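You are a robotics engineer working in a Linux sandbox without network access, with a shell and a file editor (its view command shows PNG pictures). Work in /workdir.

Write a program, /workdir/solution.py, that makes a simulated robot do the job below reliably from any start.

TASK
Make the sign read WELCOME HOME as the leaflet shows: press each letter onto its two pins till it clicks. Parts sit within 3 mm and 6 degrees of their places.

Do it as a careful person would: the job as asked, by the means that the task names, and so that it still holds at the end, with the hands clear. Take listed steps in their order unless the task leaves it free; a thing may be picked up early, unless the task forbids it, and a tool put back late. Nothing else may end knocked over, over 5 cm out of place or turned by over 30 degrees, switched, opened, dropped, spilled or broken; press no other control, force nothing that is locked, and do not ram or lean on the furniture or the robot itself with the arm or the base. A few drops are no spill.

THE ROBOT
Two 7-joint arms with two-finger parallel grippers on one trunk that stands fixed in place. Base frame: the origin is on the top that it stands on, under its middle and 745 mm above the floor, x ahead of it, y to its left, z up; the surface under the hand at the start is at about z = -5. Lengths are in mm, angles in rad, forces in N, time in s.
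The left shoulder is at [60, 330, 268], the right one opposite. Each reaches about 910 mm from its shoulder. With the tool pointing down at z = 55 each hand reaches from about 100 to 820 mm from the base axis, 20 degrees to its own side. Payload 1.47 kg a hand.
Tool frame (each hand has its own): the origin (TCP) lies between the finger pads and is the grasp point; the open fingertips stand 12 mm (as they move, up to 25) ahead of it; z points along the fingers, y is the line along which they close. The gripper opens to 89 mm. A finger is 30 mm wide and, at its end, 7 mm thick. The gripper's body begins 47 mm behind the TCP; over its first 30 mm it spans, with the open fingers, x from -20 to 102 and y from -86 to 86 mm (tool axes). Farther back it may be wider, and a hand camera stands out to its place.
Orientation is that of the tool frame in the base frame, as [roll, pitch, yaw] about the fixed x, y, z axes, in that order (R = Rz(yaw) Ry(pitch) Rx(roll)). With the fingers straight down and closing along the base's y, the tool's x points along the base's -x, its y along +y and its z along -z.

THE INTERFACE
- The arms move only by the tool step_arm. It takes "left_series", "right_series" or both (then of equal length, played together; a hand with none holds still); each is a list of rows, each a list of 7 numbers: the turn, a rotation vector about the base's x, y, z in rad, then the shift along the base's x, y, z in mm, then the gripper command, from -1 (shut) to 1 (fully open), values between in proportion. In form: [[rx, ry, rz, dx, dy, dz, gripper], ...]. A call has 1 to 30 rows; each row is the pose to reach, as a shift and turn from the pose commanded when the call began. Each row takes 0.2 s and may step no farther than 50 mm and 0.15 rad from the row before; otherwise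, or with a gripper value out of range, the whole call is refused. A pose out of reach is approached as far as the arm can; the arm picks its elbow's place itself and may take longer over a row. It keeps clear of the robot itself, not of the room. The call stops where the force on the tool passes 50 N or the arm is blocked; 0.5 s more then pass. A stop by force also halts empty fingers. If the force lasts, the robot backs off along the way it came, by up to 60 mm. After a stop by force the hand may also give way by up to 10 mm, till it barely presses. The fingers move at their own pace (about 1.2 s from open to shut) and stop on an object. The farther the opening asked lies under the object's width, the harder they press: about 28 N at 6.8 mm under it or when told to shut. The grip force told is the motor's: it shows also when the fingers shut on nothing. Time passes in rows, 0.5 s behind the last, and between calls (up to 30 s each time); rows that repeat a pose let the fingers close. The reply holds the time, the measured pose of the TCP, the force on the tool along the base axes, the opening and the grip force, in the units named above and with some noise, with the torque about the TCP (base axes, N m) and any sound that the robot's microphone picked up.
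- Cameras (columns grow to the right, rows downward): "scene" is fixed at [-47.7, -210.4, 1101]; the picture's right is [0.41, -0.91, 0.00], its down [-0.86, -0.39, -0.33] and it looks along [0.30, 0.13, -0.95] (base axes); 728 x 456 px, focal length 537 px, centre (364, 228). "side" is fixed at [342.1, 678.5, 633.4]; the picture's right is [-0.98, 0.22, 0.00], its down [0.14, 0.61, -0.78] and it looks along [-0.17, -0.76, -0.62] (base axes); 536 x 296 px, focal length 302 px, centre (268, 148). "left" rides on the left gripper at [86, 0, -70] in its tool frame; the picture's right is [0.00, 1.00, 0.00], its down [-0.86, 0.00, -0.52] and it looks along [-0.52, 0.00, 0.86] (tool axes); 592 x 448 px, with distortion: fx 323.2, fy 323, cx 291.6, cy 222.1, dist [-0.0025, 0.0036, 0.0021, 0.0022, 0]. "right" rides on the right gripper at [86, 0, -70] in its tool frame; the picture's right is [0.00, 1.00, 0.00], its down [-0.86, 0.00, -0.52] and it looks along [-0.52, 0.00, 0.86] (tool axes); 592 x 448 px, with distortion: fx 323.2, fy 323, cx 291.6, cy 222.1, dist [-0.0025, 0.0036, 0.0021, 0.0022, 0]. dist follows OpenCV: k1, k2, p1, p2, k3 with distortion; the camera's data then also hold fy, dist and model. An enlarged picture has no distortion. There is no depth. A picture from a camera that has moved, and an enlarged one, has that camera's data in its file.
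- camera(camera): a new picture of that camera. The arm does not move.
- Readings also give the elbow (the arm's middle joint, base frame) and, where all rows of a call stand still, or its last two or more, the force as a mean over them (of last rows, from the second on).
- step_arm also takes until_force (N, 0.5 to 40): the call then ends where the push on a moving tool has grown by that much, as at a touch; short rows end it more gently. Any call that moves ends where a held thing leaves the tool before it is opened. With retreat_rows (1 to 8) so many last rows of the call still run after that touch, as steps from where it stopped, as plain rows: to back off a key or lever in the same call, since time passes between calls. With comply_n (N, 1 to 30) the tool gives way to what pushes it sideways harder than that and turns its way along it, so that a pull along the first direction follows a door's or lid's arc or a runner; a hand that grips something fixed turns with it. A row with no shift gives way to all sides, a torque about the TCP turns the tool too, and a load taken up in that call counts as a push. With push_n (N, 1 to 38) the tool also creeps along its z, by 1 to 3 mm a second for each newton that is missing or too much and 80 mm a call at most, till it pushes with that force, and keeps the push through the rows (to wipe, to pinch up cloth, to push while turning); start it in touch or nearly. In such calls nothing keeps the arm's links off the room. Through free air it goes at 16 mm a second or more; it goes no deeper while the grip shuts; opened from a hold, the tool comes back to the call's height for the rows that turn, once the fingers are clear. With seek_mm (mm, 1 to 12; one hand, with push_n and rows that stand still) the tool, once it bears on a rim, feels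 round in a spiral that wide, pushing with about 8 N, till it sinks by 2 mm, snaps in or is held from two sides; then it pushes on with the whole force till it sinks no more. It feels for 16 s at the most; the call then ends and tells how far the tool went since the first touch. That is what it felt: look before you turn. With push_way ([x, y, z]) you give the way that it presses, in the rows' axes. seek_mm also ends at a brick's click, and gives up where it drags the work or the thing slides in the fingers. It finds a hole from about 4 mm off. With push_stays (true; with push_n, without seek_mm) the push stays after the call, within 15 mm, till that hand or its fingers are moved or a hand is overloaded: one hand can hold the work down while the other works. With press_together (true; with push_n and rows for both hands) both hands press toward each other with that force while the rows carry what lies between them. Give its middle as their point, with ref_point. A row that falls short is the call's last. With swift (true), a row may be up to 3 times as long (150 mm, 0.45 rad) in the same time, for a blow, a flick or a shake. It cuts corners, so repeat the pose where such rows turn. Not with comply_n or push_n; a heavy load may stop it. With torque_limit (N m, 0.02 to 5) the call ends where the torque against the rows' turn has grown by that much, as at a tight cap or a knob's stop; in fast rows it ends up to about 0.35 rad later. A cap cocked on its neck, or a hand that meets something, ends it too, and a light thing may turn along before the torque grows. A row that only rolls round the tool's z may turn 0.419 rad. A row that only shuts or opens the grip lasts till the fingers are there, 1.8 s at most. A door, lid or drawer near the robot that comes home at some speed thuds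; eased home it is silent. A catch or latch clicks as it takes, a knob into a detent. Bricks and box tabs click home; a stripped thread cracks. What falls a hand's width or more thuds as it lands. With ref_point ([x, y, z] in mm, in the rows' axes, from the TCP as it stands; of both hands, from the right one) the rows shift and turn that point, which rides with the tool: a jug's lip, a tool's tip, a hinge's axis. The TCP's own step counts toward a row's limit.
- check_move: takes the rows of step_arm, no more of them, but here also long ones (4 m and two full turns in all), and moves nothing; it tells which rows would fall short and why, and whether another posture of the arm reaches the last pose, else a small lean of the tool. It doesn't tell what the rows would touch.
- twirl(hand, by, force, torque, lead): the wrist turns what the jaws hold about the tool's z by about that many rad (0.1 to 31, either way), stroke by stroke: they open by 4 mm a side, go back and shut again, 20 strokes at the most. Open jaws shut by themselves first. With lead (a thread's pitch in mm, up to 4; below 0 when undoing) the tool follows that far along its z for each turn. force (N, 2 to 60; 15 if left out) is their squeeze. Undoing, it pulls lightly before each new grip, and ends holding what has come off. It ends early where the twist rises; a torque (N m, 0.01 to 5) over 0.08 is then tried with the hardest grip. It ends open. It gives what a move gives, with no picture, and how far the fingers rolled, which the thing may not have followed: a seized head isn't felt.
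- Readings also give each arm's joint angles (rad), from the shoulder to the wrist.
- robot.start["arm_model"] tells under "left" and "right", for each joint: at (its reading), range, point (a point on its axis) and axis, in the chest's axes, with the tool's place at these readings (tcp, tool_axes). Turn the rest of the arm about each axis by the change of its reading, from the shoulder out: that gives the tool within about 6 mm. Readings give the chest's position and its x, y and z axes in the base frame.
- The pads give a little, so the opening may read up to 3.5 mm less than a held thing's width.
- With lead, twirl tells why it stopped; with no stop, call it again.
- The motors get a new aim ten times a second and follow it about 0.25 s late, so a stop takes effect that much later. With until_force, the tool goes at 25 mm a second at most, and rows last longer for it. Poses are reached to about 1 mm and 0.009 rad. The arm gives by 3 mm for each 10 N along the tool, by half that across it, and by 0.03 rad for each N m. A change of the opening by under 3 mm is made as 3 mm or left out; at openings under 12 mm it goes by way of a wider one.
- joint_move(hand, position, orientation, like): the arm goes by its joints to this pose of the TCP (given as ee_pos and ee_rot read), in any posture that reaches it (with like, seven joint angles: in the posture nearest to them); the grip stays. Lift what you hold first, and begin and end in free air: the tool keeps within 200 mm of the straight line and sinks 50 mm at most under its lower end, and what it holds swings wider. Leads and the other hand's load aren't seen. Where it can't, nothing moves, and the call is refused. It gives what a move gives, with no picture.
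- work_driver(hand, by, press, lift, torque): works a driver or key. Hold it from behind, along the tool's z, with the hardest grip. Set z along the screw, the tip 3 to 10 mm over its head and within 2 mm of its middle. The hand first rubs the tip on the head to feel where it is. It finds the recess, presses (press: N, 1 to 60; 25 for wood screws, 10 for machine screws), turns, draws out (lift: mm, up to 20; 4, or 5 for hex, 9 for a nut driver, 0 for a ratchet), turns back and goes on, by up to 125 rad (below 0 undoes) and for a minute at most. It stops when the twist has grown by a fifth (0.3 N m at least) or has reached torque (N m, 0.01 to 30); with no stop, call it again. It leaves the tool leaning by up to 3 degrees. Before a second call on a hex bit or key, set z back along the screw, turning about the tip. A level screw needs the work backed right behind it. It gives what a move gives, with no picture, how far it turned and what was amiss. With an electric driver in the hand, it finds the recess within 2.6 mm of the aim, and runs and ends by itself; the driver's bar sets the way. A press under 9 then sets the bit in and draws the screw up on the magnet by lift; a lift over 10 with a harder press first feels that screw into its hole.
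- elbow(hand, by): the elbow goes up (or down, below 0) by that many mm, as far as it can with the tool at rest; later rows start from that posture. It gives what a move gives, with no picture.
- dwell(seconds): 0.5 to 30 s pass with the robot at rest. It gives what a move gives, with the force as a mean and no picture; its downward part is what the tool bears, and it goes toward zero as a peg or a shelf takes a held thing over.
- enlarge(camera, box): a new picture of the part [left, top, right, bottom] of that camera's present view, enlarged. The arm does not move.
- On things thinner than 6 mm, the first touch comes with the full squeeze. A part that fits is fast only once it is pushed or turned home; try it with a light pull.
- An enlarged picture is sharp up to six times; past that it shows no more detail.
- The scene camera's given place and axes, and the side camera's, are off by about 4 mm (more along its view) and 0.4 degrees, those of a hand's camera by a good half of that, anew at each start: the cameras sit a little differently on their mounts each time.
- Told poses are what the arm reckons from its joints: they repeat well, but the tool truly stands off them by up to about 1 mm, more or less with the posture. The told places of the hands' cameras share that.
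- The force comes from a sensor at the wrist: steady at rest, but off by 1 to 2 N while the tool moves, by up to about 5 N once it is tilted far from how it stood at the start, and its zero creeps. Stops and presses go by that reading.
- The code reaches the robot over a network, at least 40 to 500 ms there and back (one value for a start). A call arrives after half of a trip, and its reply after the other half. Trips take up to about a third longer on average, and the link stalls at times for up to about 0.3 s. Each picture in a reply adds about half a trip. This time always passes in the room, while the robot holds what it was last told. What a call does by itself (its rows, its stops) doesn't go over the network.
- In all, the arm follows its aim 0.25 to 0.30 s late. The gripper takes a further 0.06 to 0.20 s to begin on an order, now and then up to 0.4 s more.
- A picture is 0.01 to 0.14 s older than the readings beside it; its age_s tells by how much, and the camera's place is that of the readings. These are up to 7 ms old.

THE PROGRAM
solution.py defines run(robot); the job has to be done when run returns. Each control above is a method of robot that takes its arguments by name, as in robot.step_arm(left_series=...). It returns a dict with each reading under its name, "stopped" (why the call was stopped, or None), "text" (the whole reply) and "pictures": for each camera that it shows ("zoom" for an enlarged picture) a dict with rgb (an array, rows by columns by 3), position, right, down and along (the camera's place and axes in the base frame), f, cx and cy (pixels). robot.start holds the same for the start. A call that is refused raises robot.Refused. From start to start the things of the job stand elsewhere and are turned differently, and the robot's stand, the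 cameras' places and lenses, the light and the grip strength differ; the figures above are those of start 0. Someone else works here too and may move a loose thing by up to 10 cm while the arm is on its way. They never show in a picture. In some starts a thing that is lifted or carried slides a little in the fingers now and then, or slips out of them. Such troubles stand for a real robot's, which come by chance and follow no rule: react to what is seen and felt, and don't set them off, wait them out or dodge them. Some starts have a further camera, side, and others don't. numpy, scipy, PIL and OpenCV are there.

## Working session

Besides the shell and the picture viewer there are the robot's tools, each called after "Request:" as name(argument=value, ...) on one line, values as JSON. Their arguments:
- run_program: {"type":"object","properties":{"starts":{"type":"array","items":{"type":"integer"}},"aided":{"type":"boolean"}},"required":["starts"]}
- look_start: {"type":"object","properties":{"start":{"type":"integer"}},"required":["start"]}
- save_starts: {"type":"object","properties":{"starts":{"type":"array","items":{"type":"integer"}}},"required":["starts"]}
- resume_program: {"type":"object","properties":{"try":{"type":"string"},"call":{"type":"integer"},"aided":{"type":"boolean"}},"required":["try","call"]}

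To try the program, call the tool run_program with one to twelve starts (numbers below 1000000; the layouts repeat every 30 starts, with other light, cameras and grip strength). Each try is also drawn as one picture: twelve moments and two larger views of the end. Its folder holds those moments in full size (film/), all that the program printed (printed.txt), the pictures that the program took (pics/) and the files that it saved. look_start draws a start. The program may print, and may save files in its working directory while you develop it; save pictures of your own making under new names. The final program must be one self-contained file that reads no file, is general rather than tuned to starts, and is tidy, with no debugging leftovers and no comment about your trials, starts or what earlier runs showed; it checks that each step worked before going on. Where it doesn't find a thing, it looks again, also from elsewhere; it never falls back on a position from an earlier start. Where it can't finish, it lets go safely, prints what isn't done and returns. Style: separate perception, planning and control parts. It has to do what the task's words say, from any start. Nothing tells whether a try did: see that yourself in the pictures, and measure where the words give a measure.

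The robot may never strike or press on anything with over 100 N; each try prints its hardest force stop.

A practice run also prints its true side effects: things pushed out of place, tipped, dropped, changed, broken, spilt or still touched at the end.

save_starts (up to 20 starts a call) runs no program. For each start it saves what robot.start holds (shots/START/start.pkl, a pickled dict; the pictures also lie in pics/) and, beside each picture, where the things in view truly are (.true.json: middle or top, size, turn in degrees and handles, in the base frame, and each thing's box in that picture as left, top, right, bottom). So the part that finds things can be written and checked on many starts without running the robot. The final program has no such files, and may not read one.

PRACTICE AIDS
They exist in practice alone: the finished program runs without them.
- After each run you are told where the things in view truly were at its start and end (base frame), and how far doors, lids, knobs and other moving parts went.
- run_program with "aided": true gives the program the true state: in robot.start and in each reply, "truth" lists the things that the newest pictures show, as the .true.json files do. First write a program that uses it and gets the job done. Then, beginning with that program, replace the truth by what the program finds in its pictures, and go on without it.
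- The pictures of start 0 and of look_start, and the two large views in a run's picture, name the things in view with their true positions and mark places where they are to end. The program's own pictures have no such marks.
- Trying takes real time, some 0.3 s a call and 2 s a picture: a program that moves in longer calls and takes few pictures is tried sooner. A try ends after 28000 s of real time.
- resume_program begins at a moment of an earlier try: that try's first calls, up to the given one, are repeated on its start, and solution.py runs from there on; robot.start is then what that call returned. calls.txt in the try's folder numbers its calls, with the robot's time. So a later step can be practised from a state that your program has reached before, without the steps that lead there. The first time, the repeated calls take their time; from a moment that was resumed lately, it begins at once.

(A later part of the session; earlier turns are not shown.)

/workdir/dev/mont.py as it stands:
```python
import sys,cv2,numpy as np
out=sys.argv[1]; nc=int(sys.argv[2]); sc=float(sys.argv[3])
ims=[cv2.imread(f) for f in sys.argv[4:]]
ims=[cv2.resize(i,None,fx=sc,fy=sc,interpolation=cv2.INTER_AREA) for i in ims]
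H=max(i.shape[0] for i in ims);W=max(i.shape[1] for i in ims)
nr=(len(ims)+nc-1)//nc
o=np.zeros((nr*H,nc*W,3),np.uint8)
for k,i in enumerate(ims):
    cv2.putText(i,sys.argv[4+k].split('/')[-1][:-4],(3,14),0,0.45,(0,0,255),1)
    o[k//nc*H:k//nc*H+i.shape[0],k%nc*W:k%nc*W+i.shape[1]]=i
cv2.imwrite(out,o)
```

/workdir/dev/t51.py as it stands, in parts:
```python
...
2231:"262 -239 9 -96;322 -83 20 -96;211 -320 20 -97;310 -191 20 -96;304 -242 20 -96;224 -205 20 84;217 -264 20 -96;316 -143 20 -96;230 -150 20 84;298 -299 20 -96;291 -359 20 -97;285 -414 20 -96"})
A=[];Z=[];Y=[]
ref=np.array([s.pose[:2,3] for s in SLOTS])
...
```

View /workdir/dev/m.png

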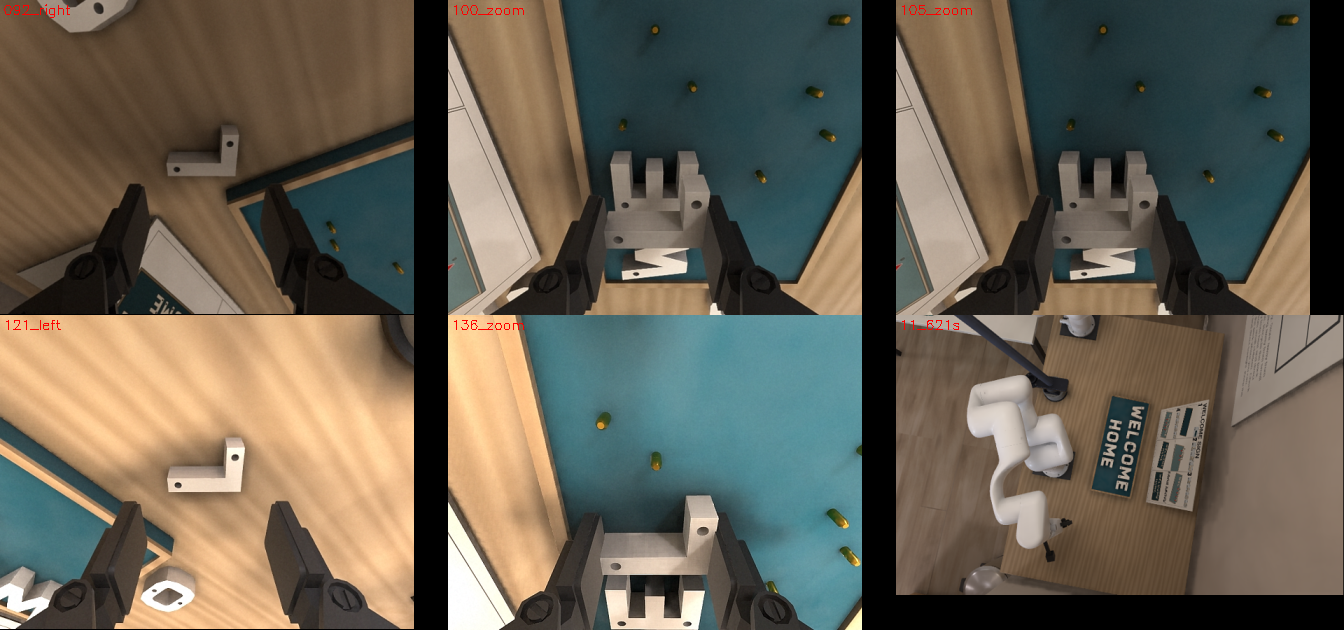

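Request:
run_program(starts=[3012,3043,3074,3105,3136,3167,3198,3229,3260,3291])

```text
start 3012: the program ran to its end; ended at 778 s after 333 calls; force stops 0; side effects: none; picture: runs/036_start3012/film.png
truly, at the start (base frame, mm): sign board middle [374.0, -185.0, 13.0], turned -84.0 degrees; wooden w letter middle [276.0, -486.0, 8.0], turned 110.0 degrees; wooden e letter middle [286.0, 148.0, 8.0], turned 103.0 degrees; wooden l letter middle [386.0, -493.0, 8.0], turned 56.0 degrees; wooden c letter middle [451.0, 152.0, 8.0], turned -95.0 degrees; wooden o letter middle [134.0, -185.0, 8.0], turned 43.0 degrees; wooden m letter middle [230.0, 69.0, 8.0], turned 96.0 degrees; wooden e letter middle [577.0, -535.0, 8.0], turned -2.0 degrees; wooden h letter middle [377.0, 96.0, 8.0], turned 145.0 degrees; wooden o letter middle [135.0, 196.0, 8.0], turned -49.0 degrees; wooden m letter middle [218.0, -600.0, 8.0], turned -70.0 degrees; wooden e letter middle [558.0, 252.0, 8.0], turned 173.0 degrees; sign leaflet middle [603.0, -158.0, 132.0], turned -81.0 degrees
truly, at the end (base frame, mm): sign board middle [375.0, -185.0, 13.0], turned -83.0 degrees; wooden w letter middle [398.0, -20.0, 24.0], turned -84.0 degrees; wooden e letter middle [436.0, -351.0, 24.0], turned -83.0 degrees; wooden l letter middle [410.0, -128.0, 24.0], turned -83.0 degrees; wooden c letter middle [416.0, -179.0, 24.0], turned -83.0 degrees; wooden o letter middle [423.0, -236.0, 24.0], turned 96.0 degrees; wooden m letter middle [336.0, -220.0, 24.0], turned -84.0 degrees; wooden e letter middle [405.0, -80.0, 24.0], turned -83.0 degrees; wooden h letter middle [323.0, -106.0, 24.0], turned -83.0 degrees; wooden o letter middle [329.0, -161.0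, 24.0], turned -84.0 degrees; wooden m letter middle [429.0, -296.0, 24.0], turned -83.0 degrees; wooden e letter middle [343.0, -276.0, 24.0], turned -83.0 degrees
Trouble with C (letter 4 of WELCOME): it slipped out of the fingers.
The sign reads WELCOME HOME.

start 3043: the program ran to its end; ended at 802 s after 406 calls; force stops 0; side effects: none; picture: runs/036_start3043/film.png
truly, at the start (base frame, mm): sign board middle [215.0, -18.0, 12.0], turned -88.0 degrees; wooden w letter middle [266.0, -441.0, 7.0], turned 46.0 degrees; wooden e letter middle [181.0, 340.0, 7.0], turned -100.0 degrees; wooden l letter middle [366.0, -142.0, 7.0], turned 91.0 degrees; wooden c letter middle [182.0, 428.0, 7.0], turned 96.0 degrees; wooden m letter middle [70.0, -152.0, 7.0], turned 20.0 degrees; wooden e letter middle [-37.0, -220.0, 7.0], turned -158.0 degrees; wooden h letter middle [400.0, 392.0, 7.0], turned -24.0 degrees; wooden o letter middle [260.0, 286.0, 7.0], turned 12.0 degrees; wooden m letter middle [235.0, -325.0, 7.0], turned -146.0 degrees; wooden e letter middle [173.0, 252.0, 7.0], turned 168.0 degrees; sign leaflet middle [500.0, -18.0, 131.0], turned -88.0 degrees
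truly, at the end (base frame, mm): sign board middle [215.0, -17.0, 12.0], turned -88.0 degrees; wooden w letter middle [252.0, 145.0, 23.0], turned -88.0 degrees; wooden e letter middle [175.0, -105.0, 23.0], turned -88.0 degrees; wooden l letter middle [255.0, 37.0, 23.0], turned -88.0 degrees; wooden c letter middle [257.0, -15.0, 23.0], turned -88.0 degrees; wooden o letter middle [172.0, 11.0, 23.0], turned 91.0 degrees; wooden m letter middle [174.0, -49.0, 23.0], turned -89.0 degrees; wooden e letter middle [254.0, 85.0, 23.0], turned -88.0 degrees; wooden h letter middle [170.0, 66.0, 23.0], turned 92.0 degrees; wooden o letter middle [259.0, -72.0, 23.0], turned 92.0 degrees; wooden m letter middle [260.0, -132.0, 23.0], turned -88.0 degrees; wooden e letter middle [262.0, -188.0, 23.0], turned -88.0 degrees
Trouble with E (letter 2 of WELCOME): it slipped out of the fingers.
Trouble with C (letter 4 of WELCOME): it slipped out of the fingers.
The sign reads WELCOME HOME.

start 3074: the program ran to its end; ended at 732 s after 336 calls; force stops 0; side effects: none; picture: runs/036_start3074/film.png
truly, at the start (base frame, mm): sign board middle [316.0, -111.0, 6.0], turned -91.0 degrees; wooden w letter middle [102.0, -490.0, 1.0], turned 8.0 degrees; wooden e letter middle [456.0, 317.0, 1.0], turned 29.0 degrees; wooden l letter middle [366.0, -388.0, 1.0], turned 170.0 degrees; wooden c letter middle [347.0, 283.0, 1.0], turned -179.0 degrees; wooden o letter middle [48.0, -210.0, 1.0], turned 79.0 degrees; wooden m letter middle [102.0, -70.0, 1.0], turned 138.0 degrees; wooden e letter middle [496.0, -517.0, 1.0], turned -33.0 degrees; wooden h letter middle [452.0, 82.0, 1.0], turned 180.0 degrees; wooden o letter middle [432.0, 212.0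, 1.0], turned 153.0 degrees; wooden m letter middle [274.0, -507.0, 1.0], turned 18.0 degrees; wooden e letter middle [247.0, 155.0, 1.0], turned -60.0 degrees; sign leaflet middle [615.0, -128.0, 126.0], turned -89.0 degrees
truly, at the end (base frame, mm): sign board middle [316.0, -110.0, 6.0], turned -91.0 degrees; wooden w letter middle [362.0, 50.0, 18.0], turned -91.0 degrees; wooden e letter middle [272.0, -196.0, 18.0], turned -91.0 degrees; wooden l letter middle [360.0, -58.0, 18.0], turned -91.0 degrees; wooden c letter middle [358.0, -110.0, 18.0], turned -91.0 degrees; wooden o letter middle [275.0, -80.0, 18.0], turned 89.0 degrees; wooden m letter middle [355.0, -227.0, 18.0], turned -92.0 degrees; wooden e letter middle [354.0, -283.0, 18.0], turned -91.0 degrees; wooden h letter middle [276.0, -25.0, 18.0], turned 89.0 degrees; wooden o letter middle [357.0, -167.0, 18.0], turned 89.0 degrees; wooden m letter middle [274.0, -140.0, 18.0], turned -91.0 degrees; wooden e letter middle [361.0, -10.0, 18.0], turned -91.0 degrees
The sign reads WELCOME HOME.

start 3105: the program ran to its end; ended at 655 s after 326 calls; force stops 0; side effects: none; picture: runs/036_start3105/film.png
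truly, at the start (base frame, mm): sign board middle [338.0, -179.0, 4.0], turned -86.0 degrees; wooden w letter middle [559.0, -467.0, -1.0], turned -15.0 degrees; wooden e letter middle [482.0, -46.0, -1.0], turned -170.0 degrees; wooden l letter middle [460.0, -498.0, -1.0], turned 133.0 degrees; wooden c letter middle [363.0, 156.0, -1.0], turned 154.0 degrees; wooden o letter middle [675.0, -523.0, -1.0], turned 4.0 degrees; wooden m letter middle [155.0, -36.0, -1.0], turned 137.0 degrees; wooden e letter middle [218.0, -479.0, -1.0], turned -13.0 degrees; wooden h letter middle [121.0, 211.0, -1.0], turned -114.0 degrees; wooden o letter middle [570.0, 241.0, -1.0], turned 127.0 degrees; wooden m letter middle [319.0, -535.0, -1.0], turned -96.0 degrees; wooden e letter middle [234.0, 166.0, -1.0], turned -58.0 degrees; sign leaflet middle [641.0, -165.0, 124.0], turned -86.0 degrees
truly, at the end (base frame, mm): sign board middle [336.0, -177.0, 4.0], turned -86.0 degrees; wooden w letter middle [367.0, -14.0, 15.0], turned -86.0 degrees; wooden e letter middle [371.0, -74.0, 15.0], turned -86.0 degrees; wooden l letter middle [374.0, -121.0, 15.0], turned -86.0 degrees; wooden c letter middle [378.0, -173.0, 15.0], turned -86.0 degrees; wooden o letter middle [292.0, -151.0, 15.0], turned 94.0 degrees; wooden m letter middle [386.0, -290.0, 15.0], turned -86.0 degrees; wooden e letter middle [300.0, -266.0, 15.0], turned -86.0 degrees; wooden h letter middle [288.0, -96.0, 15.0], turned 94.0 degrees; wooden o letter middle [382.0, -230.0, 15.0], turned 94.0 degrees; wooden m letter middle [296.0, -210.0, 15.0], turned -86.0 degrees; wooden e letter middle [390.0, -346.0, 15.0], turned -86.0 degrees
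Trouble with H (letter 1 of HOME): it slipped out of the fingers.
Trouble with O (letter 2 of HOME): it slipped out of the fingers.
The sign reads WELCOME HOME.

start 3136: the program ran to its end; ended at 782 s after 411 calls; force stops 0; side effects: none; picture: runs/036_start3136/film.png
truly, at the start (base frame, mm): sign board middle [193.0, -63.0, 8.0], turned 95.0 degrees; wooden w letter middle [136.0, -563.0, 3.0], turned 121.0 degrees; wooden e letter middle [-74.0, 149.0, 3.0], turned -101.0 degrees; wooden l letter middle [277.0, -523.0, 3.0], turned 76.0 degrees; wooden c letter middle [321.0, 216.0, 3.0], turned 148.0 degrees; wooden m letter middle [467.0, 283.0, 3.0], turned -109.0 degrees; wooden e letter middle [567.0, -388.0, 3.0], turned 89.0 degrees; wooden h letter middle [192.0, 213.0, 3.0], turned -6.0 degrees; wooden o letter middle [358.0, 413.0, 3.0], turned -87.0 degrees; wooden m letter middle [361.0, -131.0, 3.0], turned 159.0 degrees; wooden e letter middle [277.0, 315.0, 3.0], turned 80.0 degrees; sign leaflet middle [511.0, -53.0, 127.0], turned -87.0 degrees
truly, at the end (base frame, mm): sign board middle [193.0, -63.0, 8.0], turned 95.0 degrees; wooden w letter middle [166.0, -227.0, 19.0], turned 95.0 degrees; wooden e letter middle [227.0, 27.0, 19.0], turned 95.0 degrees; wooden l letter middle [156.0, -120.0, 19.0], turned 95.0 degrees; wooden c letter middle [151.0, -68.0, 19.0], turned 95.0 degrees; wooden o letter middle [237.0, -89.0, 19.0], turned 95.0 degrees; wooden m letter middle [232.0, -29.0, 19.0], turned 95.0 degrees; wooden e letter middle [135.0, 104.0, 19.0], turned 95.0 degrees; wooden h letter middle [242.0, -143.0, 19.0], turned -85.0 degrees; wooden o letter middle [146.0, -11.0, 19.0],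 turned -85.0 degrees; wooden m letter middle [140.0, 49.0, 19.0], turned 95.0 degrees; wooden e letter middle [160.0, -167.0, 19.0], turned 95.0 degrees
Trouble with E (letter 7 of WELCOME): it slipped out of the fingers.
Trouble with M (letter 3 of HOME): it slipped out of the fingers.
Trouble with E (letter 4 of HOME): the arm finds no way to a posture.
Trouble with E (letter 4 of HOME): the arm finds no way to a posture.
Trouble with E (letter 4 of HOME): the arm finds no way to a posture.
The sign reads WELCOME HOME.

start 3167: the program ran to its end; ended at 701 s after 357 calls; force stops 0; side effects: none; picture: runs/036_start3167/film.png
truly, at the start (base frame, mm): sign board middle [315.0, -13.0, 11.0], turned -95.0 degrees; wooden w letter middle [282.0, -367.0, 6.0], turned -81.0 degrees; wooden e letter middle [525.0, 329.0, 6.0], turned 34.0 degrees; wooden l letter middle [517.0, -284.0, 6.0], turned -3.0 degrees; wooden c letter middle [302.0, 309.0, 6.0], turned 35.0 degrees; wooden o letter middle [128.0, -255.0, 6.0], turned -18.0 degrees; wooden m letter middle [411.0, 347.0, 6.0], turned 158.0 degrees; wooden e letter middle [378.0, -294.0, 6.0], turned 166.0 degrees; wooden h letter middle [103.0, 197.0, 6.0], turned 126.0 degrees; wooden o letter middle [187.0, 295.0, 6.0], turned 156.0 degrees; wooden m letter middle [429.0, -380.0, 6.0], turned 163.0 degrees; wooden e letter middle [150.0, 393.0, 6.0], turned 168.0 degrees; sign leaflet middle [603.0, 17.0, 130.0], turned -90.0 degrees
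truly, at the end (base frame, mm): sign board middle [315.0, -13.0, 11.0], turned -95.0 degrees; wooden w letter middle [370.0, 144.0, 22.0], turned -95.0 degrees; wooden e letter middle [365.0, 84.0, 22.0], turned -94.0 degrees; wooden l letter middle [361.0, 36.0, 22.0], turned -95.0 degrees; wooden c letter middle [357.0, -16.0, 22.0], turned -95.0 degrees; wooden o letter middle [275.0, 19.0, 22.0], turned 85.0 degrees; wooden m letter middle [270.0, -40.0, 22.0], turned -95.0 degrees; wooden e letter middle [343.0, -188.0, 22.0], turned -95.0 degrees; wooden h letter middle [280.0, 74.0, 22.0], turned 85.0 degrees; wooden o letter middle [352.0, -73.0, 22.0], turned -95.0 degrees; wooden m letter middle [347.0, -132.0, 22.0], turned -94.0 degrees; wooden e letter middle [266.0, -96.0, 22.0], turned -95.0 degrees
The sign reads WELCOME HOME.

start 3198: the program ran to its end; ended at 696 s after 366 calls; force stops 0; side effects: none; picture: runs/036_start3198/film.png
truly, at the start (base frame, mm): sign board middle [347.0, 8.0, 5.0], turned -86.0 degrees; wooden w letter middle [499.0, -387.0, 0.0], turned -149.0 degrees; wooden e letter middle [356.0, 296.0, 0.0], turned 86.0 degrees; wooden l letter middle [212.0, -124.0, 0.0], turned 179.0 degrees; wooden c letter middle [162.0, 436.0, 0.0], turned 124.0 degrees; wooden o letter middle [283.0, -355.0, 0.0], turned -89.0 degrees; wooden m letter middle [252.0, 286.0, 0.0], turned -19.0 degrees; wooden e letter middle [555.0, -203.0, 0.0], turned -72.0 degrees; wooden h letter middle [461.0, 296.0, 0.0], turned -76.0 degrees; wooden o letter middle [308.0, 378.0, 0.0], turned 32.0 degrees; wooden m letter middle [151.0, -24.0, 0.0], turned -47.0 degrees; wooden e letter middle [46.0, 144.0,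 0.0], turned -8.0 degrees; sign leaflet middle [555.0, 50.0, 124.0], turned -87.0 degrees
truly, at the end (base frame, mm): sign board middle [347.0, 9.0, 5.0], turned -86.0 degrees; wooden w letter middle [378.0, 172.0, 16.0], turned -86.0 degrees; wooden e letter middle [382.0, 112.0, 16.0], turned -86.0 degrees; wooden l letter middle [385.0, 64.0, 16.0], turned -86.0 degrees; wooden c letter middle [388.0, 13.0, 16.0], turned -86.0 degrees; wooden o letter middle [303.0, 36.0, 16.0], turned 94.0 degrees; wooden m letter middle [307.0, -24.0, 16.0], turned -86.0 degrees; wooden e letter middle [310.0, -80.0, 16.0], turned -86.0 degrees; wooden h letter middle [299.0, 90.0, 16.0], turned 94.0 degrees; wooden o letter middle [392.0, -44.0, 16.0], turned -86.0 degrees; wooden m letter middle [396.0, -104.0, 16.0], turned -86.0 degrees; wooden e letter middle [400.0, -160.0, 16.0], turned -86.0 degrees
Trouble with M (letter 3 of HOME): it slipped out of the fingers.
The sign reads WELCOME HOME.

start 3229: the program ran to its end; ended at 619 s after 331 calls; force stops 0; side effects: none; picture: runs/036_start3229/film.png
truly, at the start (base frame, mm): sign board middle [341.0, -91.0, 7.0], turned -88.0 degrees; wooden w letter middle [278.0, -385.0, 2.0], turned -74.0 degrees; wooden e letter middle [166.0, 41.0, 2.0], turned 57.0 degrees; wooden l letter middle [409.0, -365.0, 2.0], turned -69.0 degrees; wooden c letter middle [410.0, 249.0, 2.0], turned 23.0 degrees; wooden o letter middle [132.0, -93.0, 2.0], turned 154.0 degrees; wooden m letter middle [216.0, 229.0, 2.0], turned -38.0 degrees; wooden e letter middle [333.0, -564.0, 2.0], turned -40.0 degrees; wooden h letter middle [494.0, 195.0, 2.0], turned -163.0 degrees; wooden o letter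 middle [321.0, 245.0, 2.0], turned -67.0 degrees; wooden m letter middle [424.0, -469.0, 2.0], turned -45.0 degrees; wooden e letter middle [650.0, 170.0, 2.0], turned -170.0 degrees; sign leaflet middle [564.0, -97.0, 126.0], turned -88.0 degrees
truly, at the end (base frame, mm): sign board middle [342.0, -91.0, 7.0], turned -88.0 degrees; wooden w letter middle [377.0, 72.0, 18.0], turned -88.0 degrees; wooden e letter middle [379.0, 12.0, 18.0], turned -88.0 degrees; wooden l letter middle [381.0, -36.0, 18.0], turned -88.0 degrees; wooden c letter middle [384.0, -88.0, 18.0], turned -88.0 degrees; wooden o letter middle [386.0, -145.0, 18.0], turned -88.0 degrees; wooden m letter middle [301.0, -123.0, 18.0], turned -88.0 degrees; wooden e letter middle [391.0, -261.0, 18.0], turned -88.0 degrees; wooden h letter middle [296.0, -8.0, 18.0], turned -88.0 degrees; wooden o letter middle [299.0, -63.0, 18.0], turned 92.0 degrees; wooden m letter middle [389.0, -205.0, 18.0], turned -88.0 degrees; wooden e letter middle [303.0, -179.0, 18.0], turned -88.0 degrees
Trouble with W (letter 1 of WELCOME): the fingers did not get hold of it.
The sign reads WELCOME HOME.

start 3260: the program ran to its end; ended at 646 s after 323 calls; force stops 0; side effects: none; picture: runs/036_start3260/film.png
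truly, at the start (base frame, mm): sign board middle [310.0, -73.0, 7.0], turned -95.0 degrees; wooden w letter middle [203.0, -393.0, 2.0], turned 109.0 degrees; wooden e letter middle [460.0, 352.0, 2.0], turned -101.0 degrees; wooden l letter middle [384.0, -434.0, 2.0], turned 33.0 degrees; wooden c letter middle [405.0, 229.0, 2.0], turned 89.0 degrees; wooden o letter middle [56.0, -521.0, 2.0], turned -37.0 degrees; wooden m letter middle [190.0, 216.0, 2.0], turned 93.0 degrees; wooden e letter middle [284.0, -367.0, 2.0], turned -43.0 degrees; wooden h letter middle [68.0, 84.0, 2.0], turned -59.0 degrees; wooden o letter middle [249.0, 365.0, 2.0], turned -36.0 degrees; wooden m letter middle [323.0, -525.0, 2.0], turned -161.0 degrees; wooden e letter middle [273.0, 276.0, 2.0], turned 157.0 degrees; sign leaflet middle [561.0, -131.0, 126.0], turned -88.0 degrees
truly, at the end (base frame, mm): sign board middle [311.0, -73.0, 7.0], turned -95.0 degrees; wooden w letter middle [367.0, 83.0, 18.0], turned -95.0 degrees; wooden e letter middle [361.0, 23.0, 18.0], turned -95.0 degrees; wooden l letter middle [357.0, -24.0, 18.0], turned -95.0 degrees; wooden c letter middle [352.0, -76.0, 18.0], turned -95.0 degrees; wooden o letter middle [271.0, -40.0, 18.0], turned 85.0 degrees; wooden m letter middle [266.0, -100.0, 18.0], turned -96.0 degrees; wooden e letter middle [261.0, -156.0, 18.0], turned -95.0 degrees; wooden h letter middle [276.0, 14.0, 18.0], turned -95.0 degrees; wooden o letter middle [347.0, -133.0, 18.0], turned -95.0 degrees; wooden m letter middle [342.0, -193.0, 18.0], turned -95.0 degrees; wooden e letter middle [337.0, -249.0, 18.0], turned -95.0 degrees
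The sign reads WELCOME HOME.

start 3291: the program ran to its end; ended at 575 s after 309 calls; force stops 0; side effects: none; picture: runs/036_start3291/film.png
truly, at the start (base frame, mm): sign board middle [364.0, -218.0, 4.0], turned -93.0 degrees; wooden w letter middle [140.0, -468.0, -1.0], turned 69.0 degrees; wooden e letter middle [300.0, 162.0, -1.0], turned 119.0 degrees; wooden l letter middle [500.0, -532.0, -1.0], turned 30.0 degrees; wooden c letter middle [584.0, 135.0, -1.0], turned 49.0 degrees; wooden o letter middle [373.0, -521.0, -1.0], turned 40.0 degrees; wooden m letter middle [141.0, -30.0, -1.0], turned -132.0 degrees; wooden e letter middle [40.0, -234.0, -1.0], turned -45.0 degrees; wooden h letter middle [296.0, 352.0, -1.0], turned -16.0 degrees; wooden o letter middle [376.0, 95.0, -1.0], turned 12.0 degrees; wooden m letter middle [259.0, -583.0, -1.0], turned -118.0 degrees; wooden e letter middle [344.0, 243.0, -1.0], turned 125.0 degrees; sign leaflet middle [580.0, -143.0, 123.0], turned -92.0 degrees
truly, at the end (base frame, mm): sign board middle [364.0, -218.0, 4.0], turned -93.0 degrees; wooden w letter middle [413.0, -60.0, 15.0], turned -93.0 degrees; wooden e letter middle [397.0, -392.0, 15.0], turned -93.0 degrees; wooden l letter middle [408.0, -167.0, 15.0], turned -93.0 degrees; wooden c letter middle [406.0, -219.0, 15.0], turned -93.0 degrees; wooden o letter middle [403.0, -276.0, 15.0], turned 87.0 degrees; wooden m letter middle [320.0, -247.0, 15.0], turned -93.0 degrees; wooden e letter middle [410.0, -120.0, 15.0], turned -93.0 degrees; wooden h letter middle [326.0, -132.0, 15.0], turned -93.0 degrees; wooden o letter middle [323.0, -187.0, 15.0], turned 87.0 degrees; wooden m letter middle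 [400.0, -336.0, 15.0], turned -93.0 degrees; wooden e letter middle [317.0, -303.0, 15.0], turned -93.0 degrees
The sign reads WELCOME HOME.
```

```bash
cd /workdir/dev && python3 - <<'EOF'
s=open('t51.py').read()
add='''D.update({3012:"375 -185 13 -83;398 -20 24 -84;436 -351 24 -83;410 -128 24 -83;416 -179 24 -83;423 -236 24 96;336 -220 24 -84;405 -80 24 -83;323 -106 24 -83;329 -161 24 -84;429 -296 24 -83;343 -276 24 -83",
3043:"215 -17 12 -88;252 145 23 -88;175 -105 23 -88;255 37 23 -88;257 -15 23 -88;172 11 23 91;174 -49 23 -89;254 85 23 -88;170 66 23 92;259 -72 23 92;260 -132 23 -88;262 -188 23 -88",
3074:"316 -110 6 -91;362 50 18 -91;272 -196 18 -91;360 -58 18 -91;358 -110 18 -91;275 -80 18 89;355 -227 18 -92;354 -283 18 -91;276 -25 18 89;357 -167 18 89;274 -140 18 -91;361 -10 18 -91",
3105:"336 -177 4 -86;367 -14 15 -86;371 -74 15 -86;374 -121 15 -86;378 -173 15 -86;292 -151 15 94;386 -290 15 -86;300 -266 15 -86;288 -96 15 94;382 -230 15 94;296 -210 15 -86;390 -346 15 -86",
3136:"193 -63 8 95;166 -227 19 95;227 27 19 95;156 -120 19 95;151 -68 19 95;237 -89 19 95;232 -29 19 95;135 104 19 95;242 -143 19 -85;146 -11 19 -85;140 49 19 95;160 -167 19 95",
3167:"315 -13 11 -95;370 144 22 -95;365 84 22 -94;361 36 22 -95;357 -16 22 -95;275 19 22 85;270 -40 22 -95;343 -188 22 -95;280 74 22 85;352 -73 22 -95;347 -132 22 -94;266 -96 22 -95",
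3198:"347 9 5 -86;378 172 16 -86;382 112 16 -86;385 64 16 -86;388 13 16 -86;303 36 16 94;307 -24 16 -86;310 -80 16 -86;299 90 16 94;392 -44 16 -86;396 -104 16 -86;400 -160 16 -86",
3229:"342 -91 7 -88;377 72 18 -88;379 12 18 -88;381 -36 18 -88;384 -88 18 -88;386 -145 18 -88;301 -123 18 -88;391 -261 18 -88;296 -8 18 -88;299 -63 18 92;389 -205 18 -88;303 -179 18 -88",
3260:"311 -73 7 -95;367 83 18 -95;361 23 18 -95;357 -24 18 -95;352 -76 18 -95;271 -40 18 85;266 -100 18 -96;261 -156 18 -95;276 14 18 -95;347 -133 18 -95;342 -193 18 -95;337 -249 18 -95",
3291:"364 -218 4 -93;413 -60 15 -93;397 -392 15 -93;408 -167 15 -93;406 -219 15 -93;403 -276 15 87;320 -247 15 -93;410 -120 15 -93;326 -132 15 -93;323 -187 15 87;400 -336 15 -93;317 -303 15 -93"})
'''
open('t52.py','w').write(s.replace('A=[];Z=[]',add+'A=[];Z=[]'))
EOF
python3 t52.py | sed -n '1p;$p'; cd ..; grep -l slipped runs/03[456]_*/printed.txt | wc -l; cat runs/03[456]_*/printed.txt | sed 's/.*): //' | sort | uniq -c; md5sum solution.py runs/036_start3012/solution.py; python3 dev/mont.py dev/m.png 4 0.6 runs/036_*/film/11_*.png
```

```text
34 tries; missing 0
worst from my model 2.9922771157552863 worst scatter 1.1610634867458836 heights {np.float64(11.0), np.float64(12.0)} deg 1.0
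10
     34 The sign reads WELCOME HOME.
      2 it did not slide onto its pins.
      3 it does not show in the fingers.
     16 it slipped out of the fingers.
      4 the arm finds no way to a posture.
      4 the fingers did not get hold of it.
7adda47bf01a5b7a19127c4a3f4ffe54  solution.py
7adda47bf01a5b7a19127c4a3f4ffe54  runs/036_start3012/solution.py
```

View /workdir/dev/m.png

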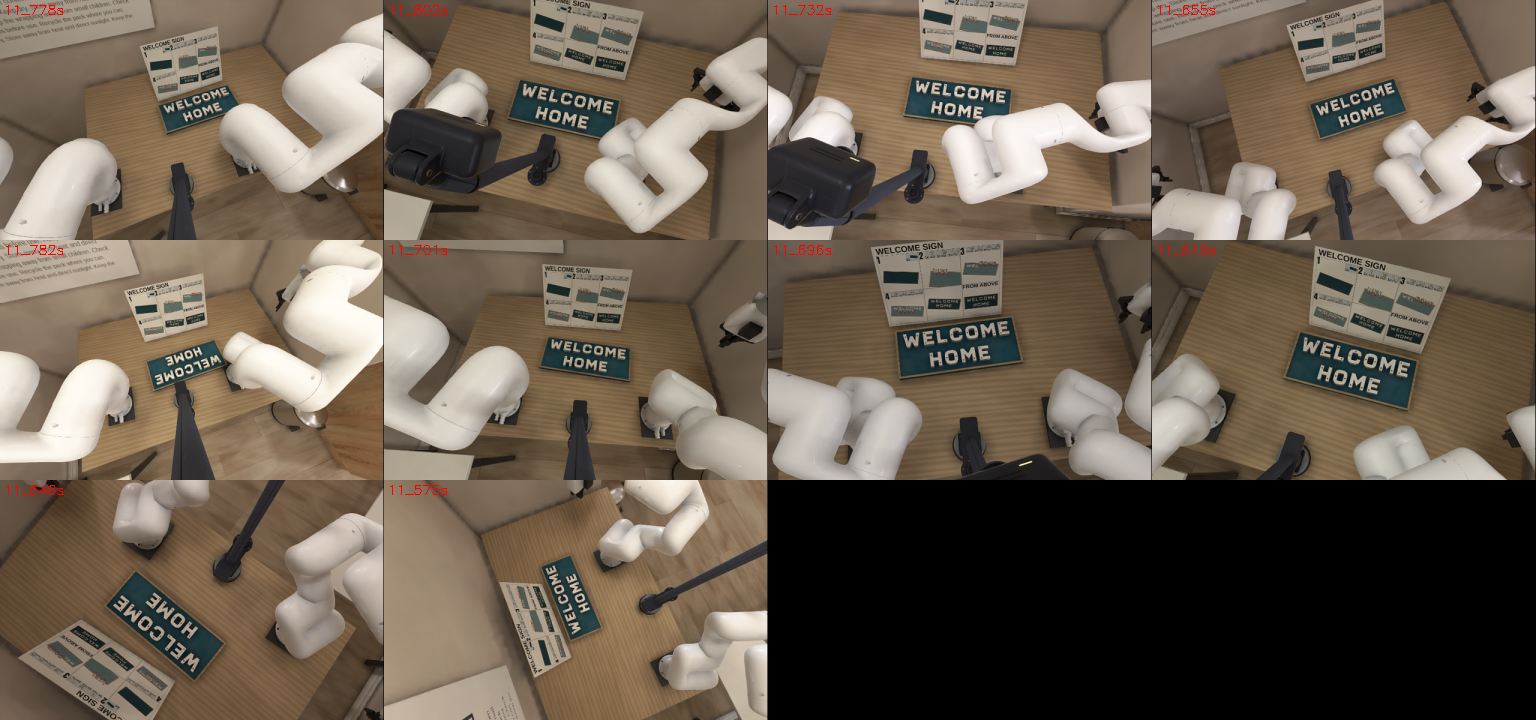

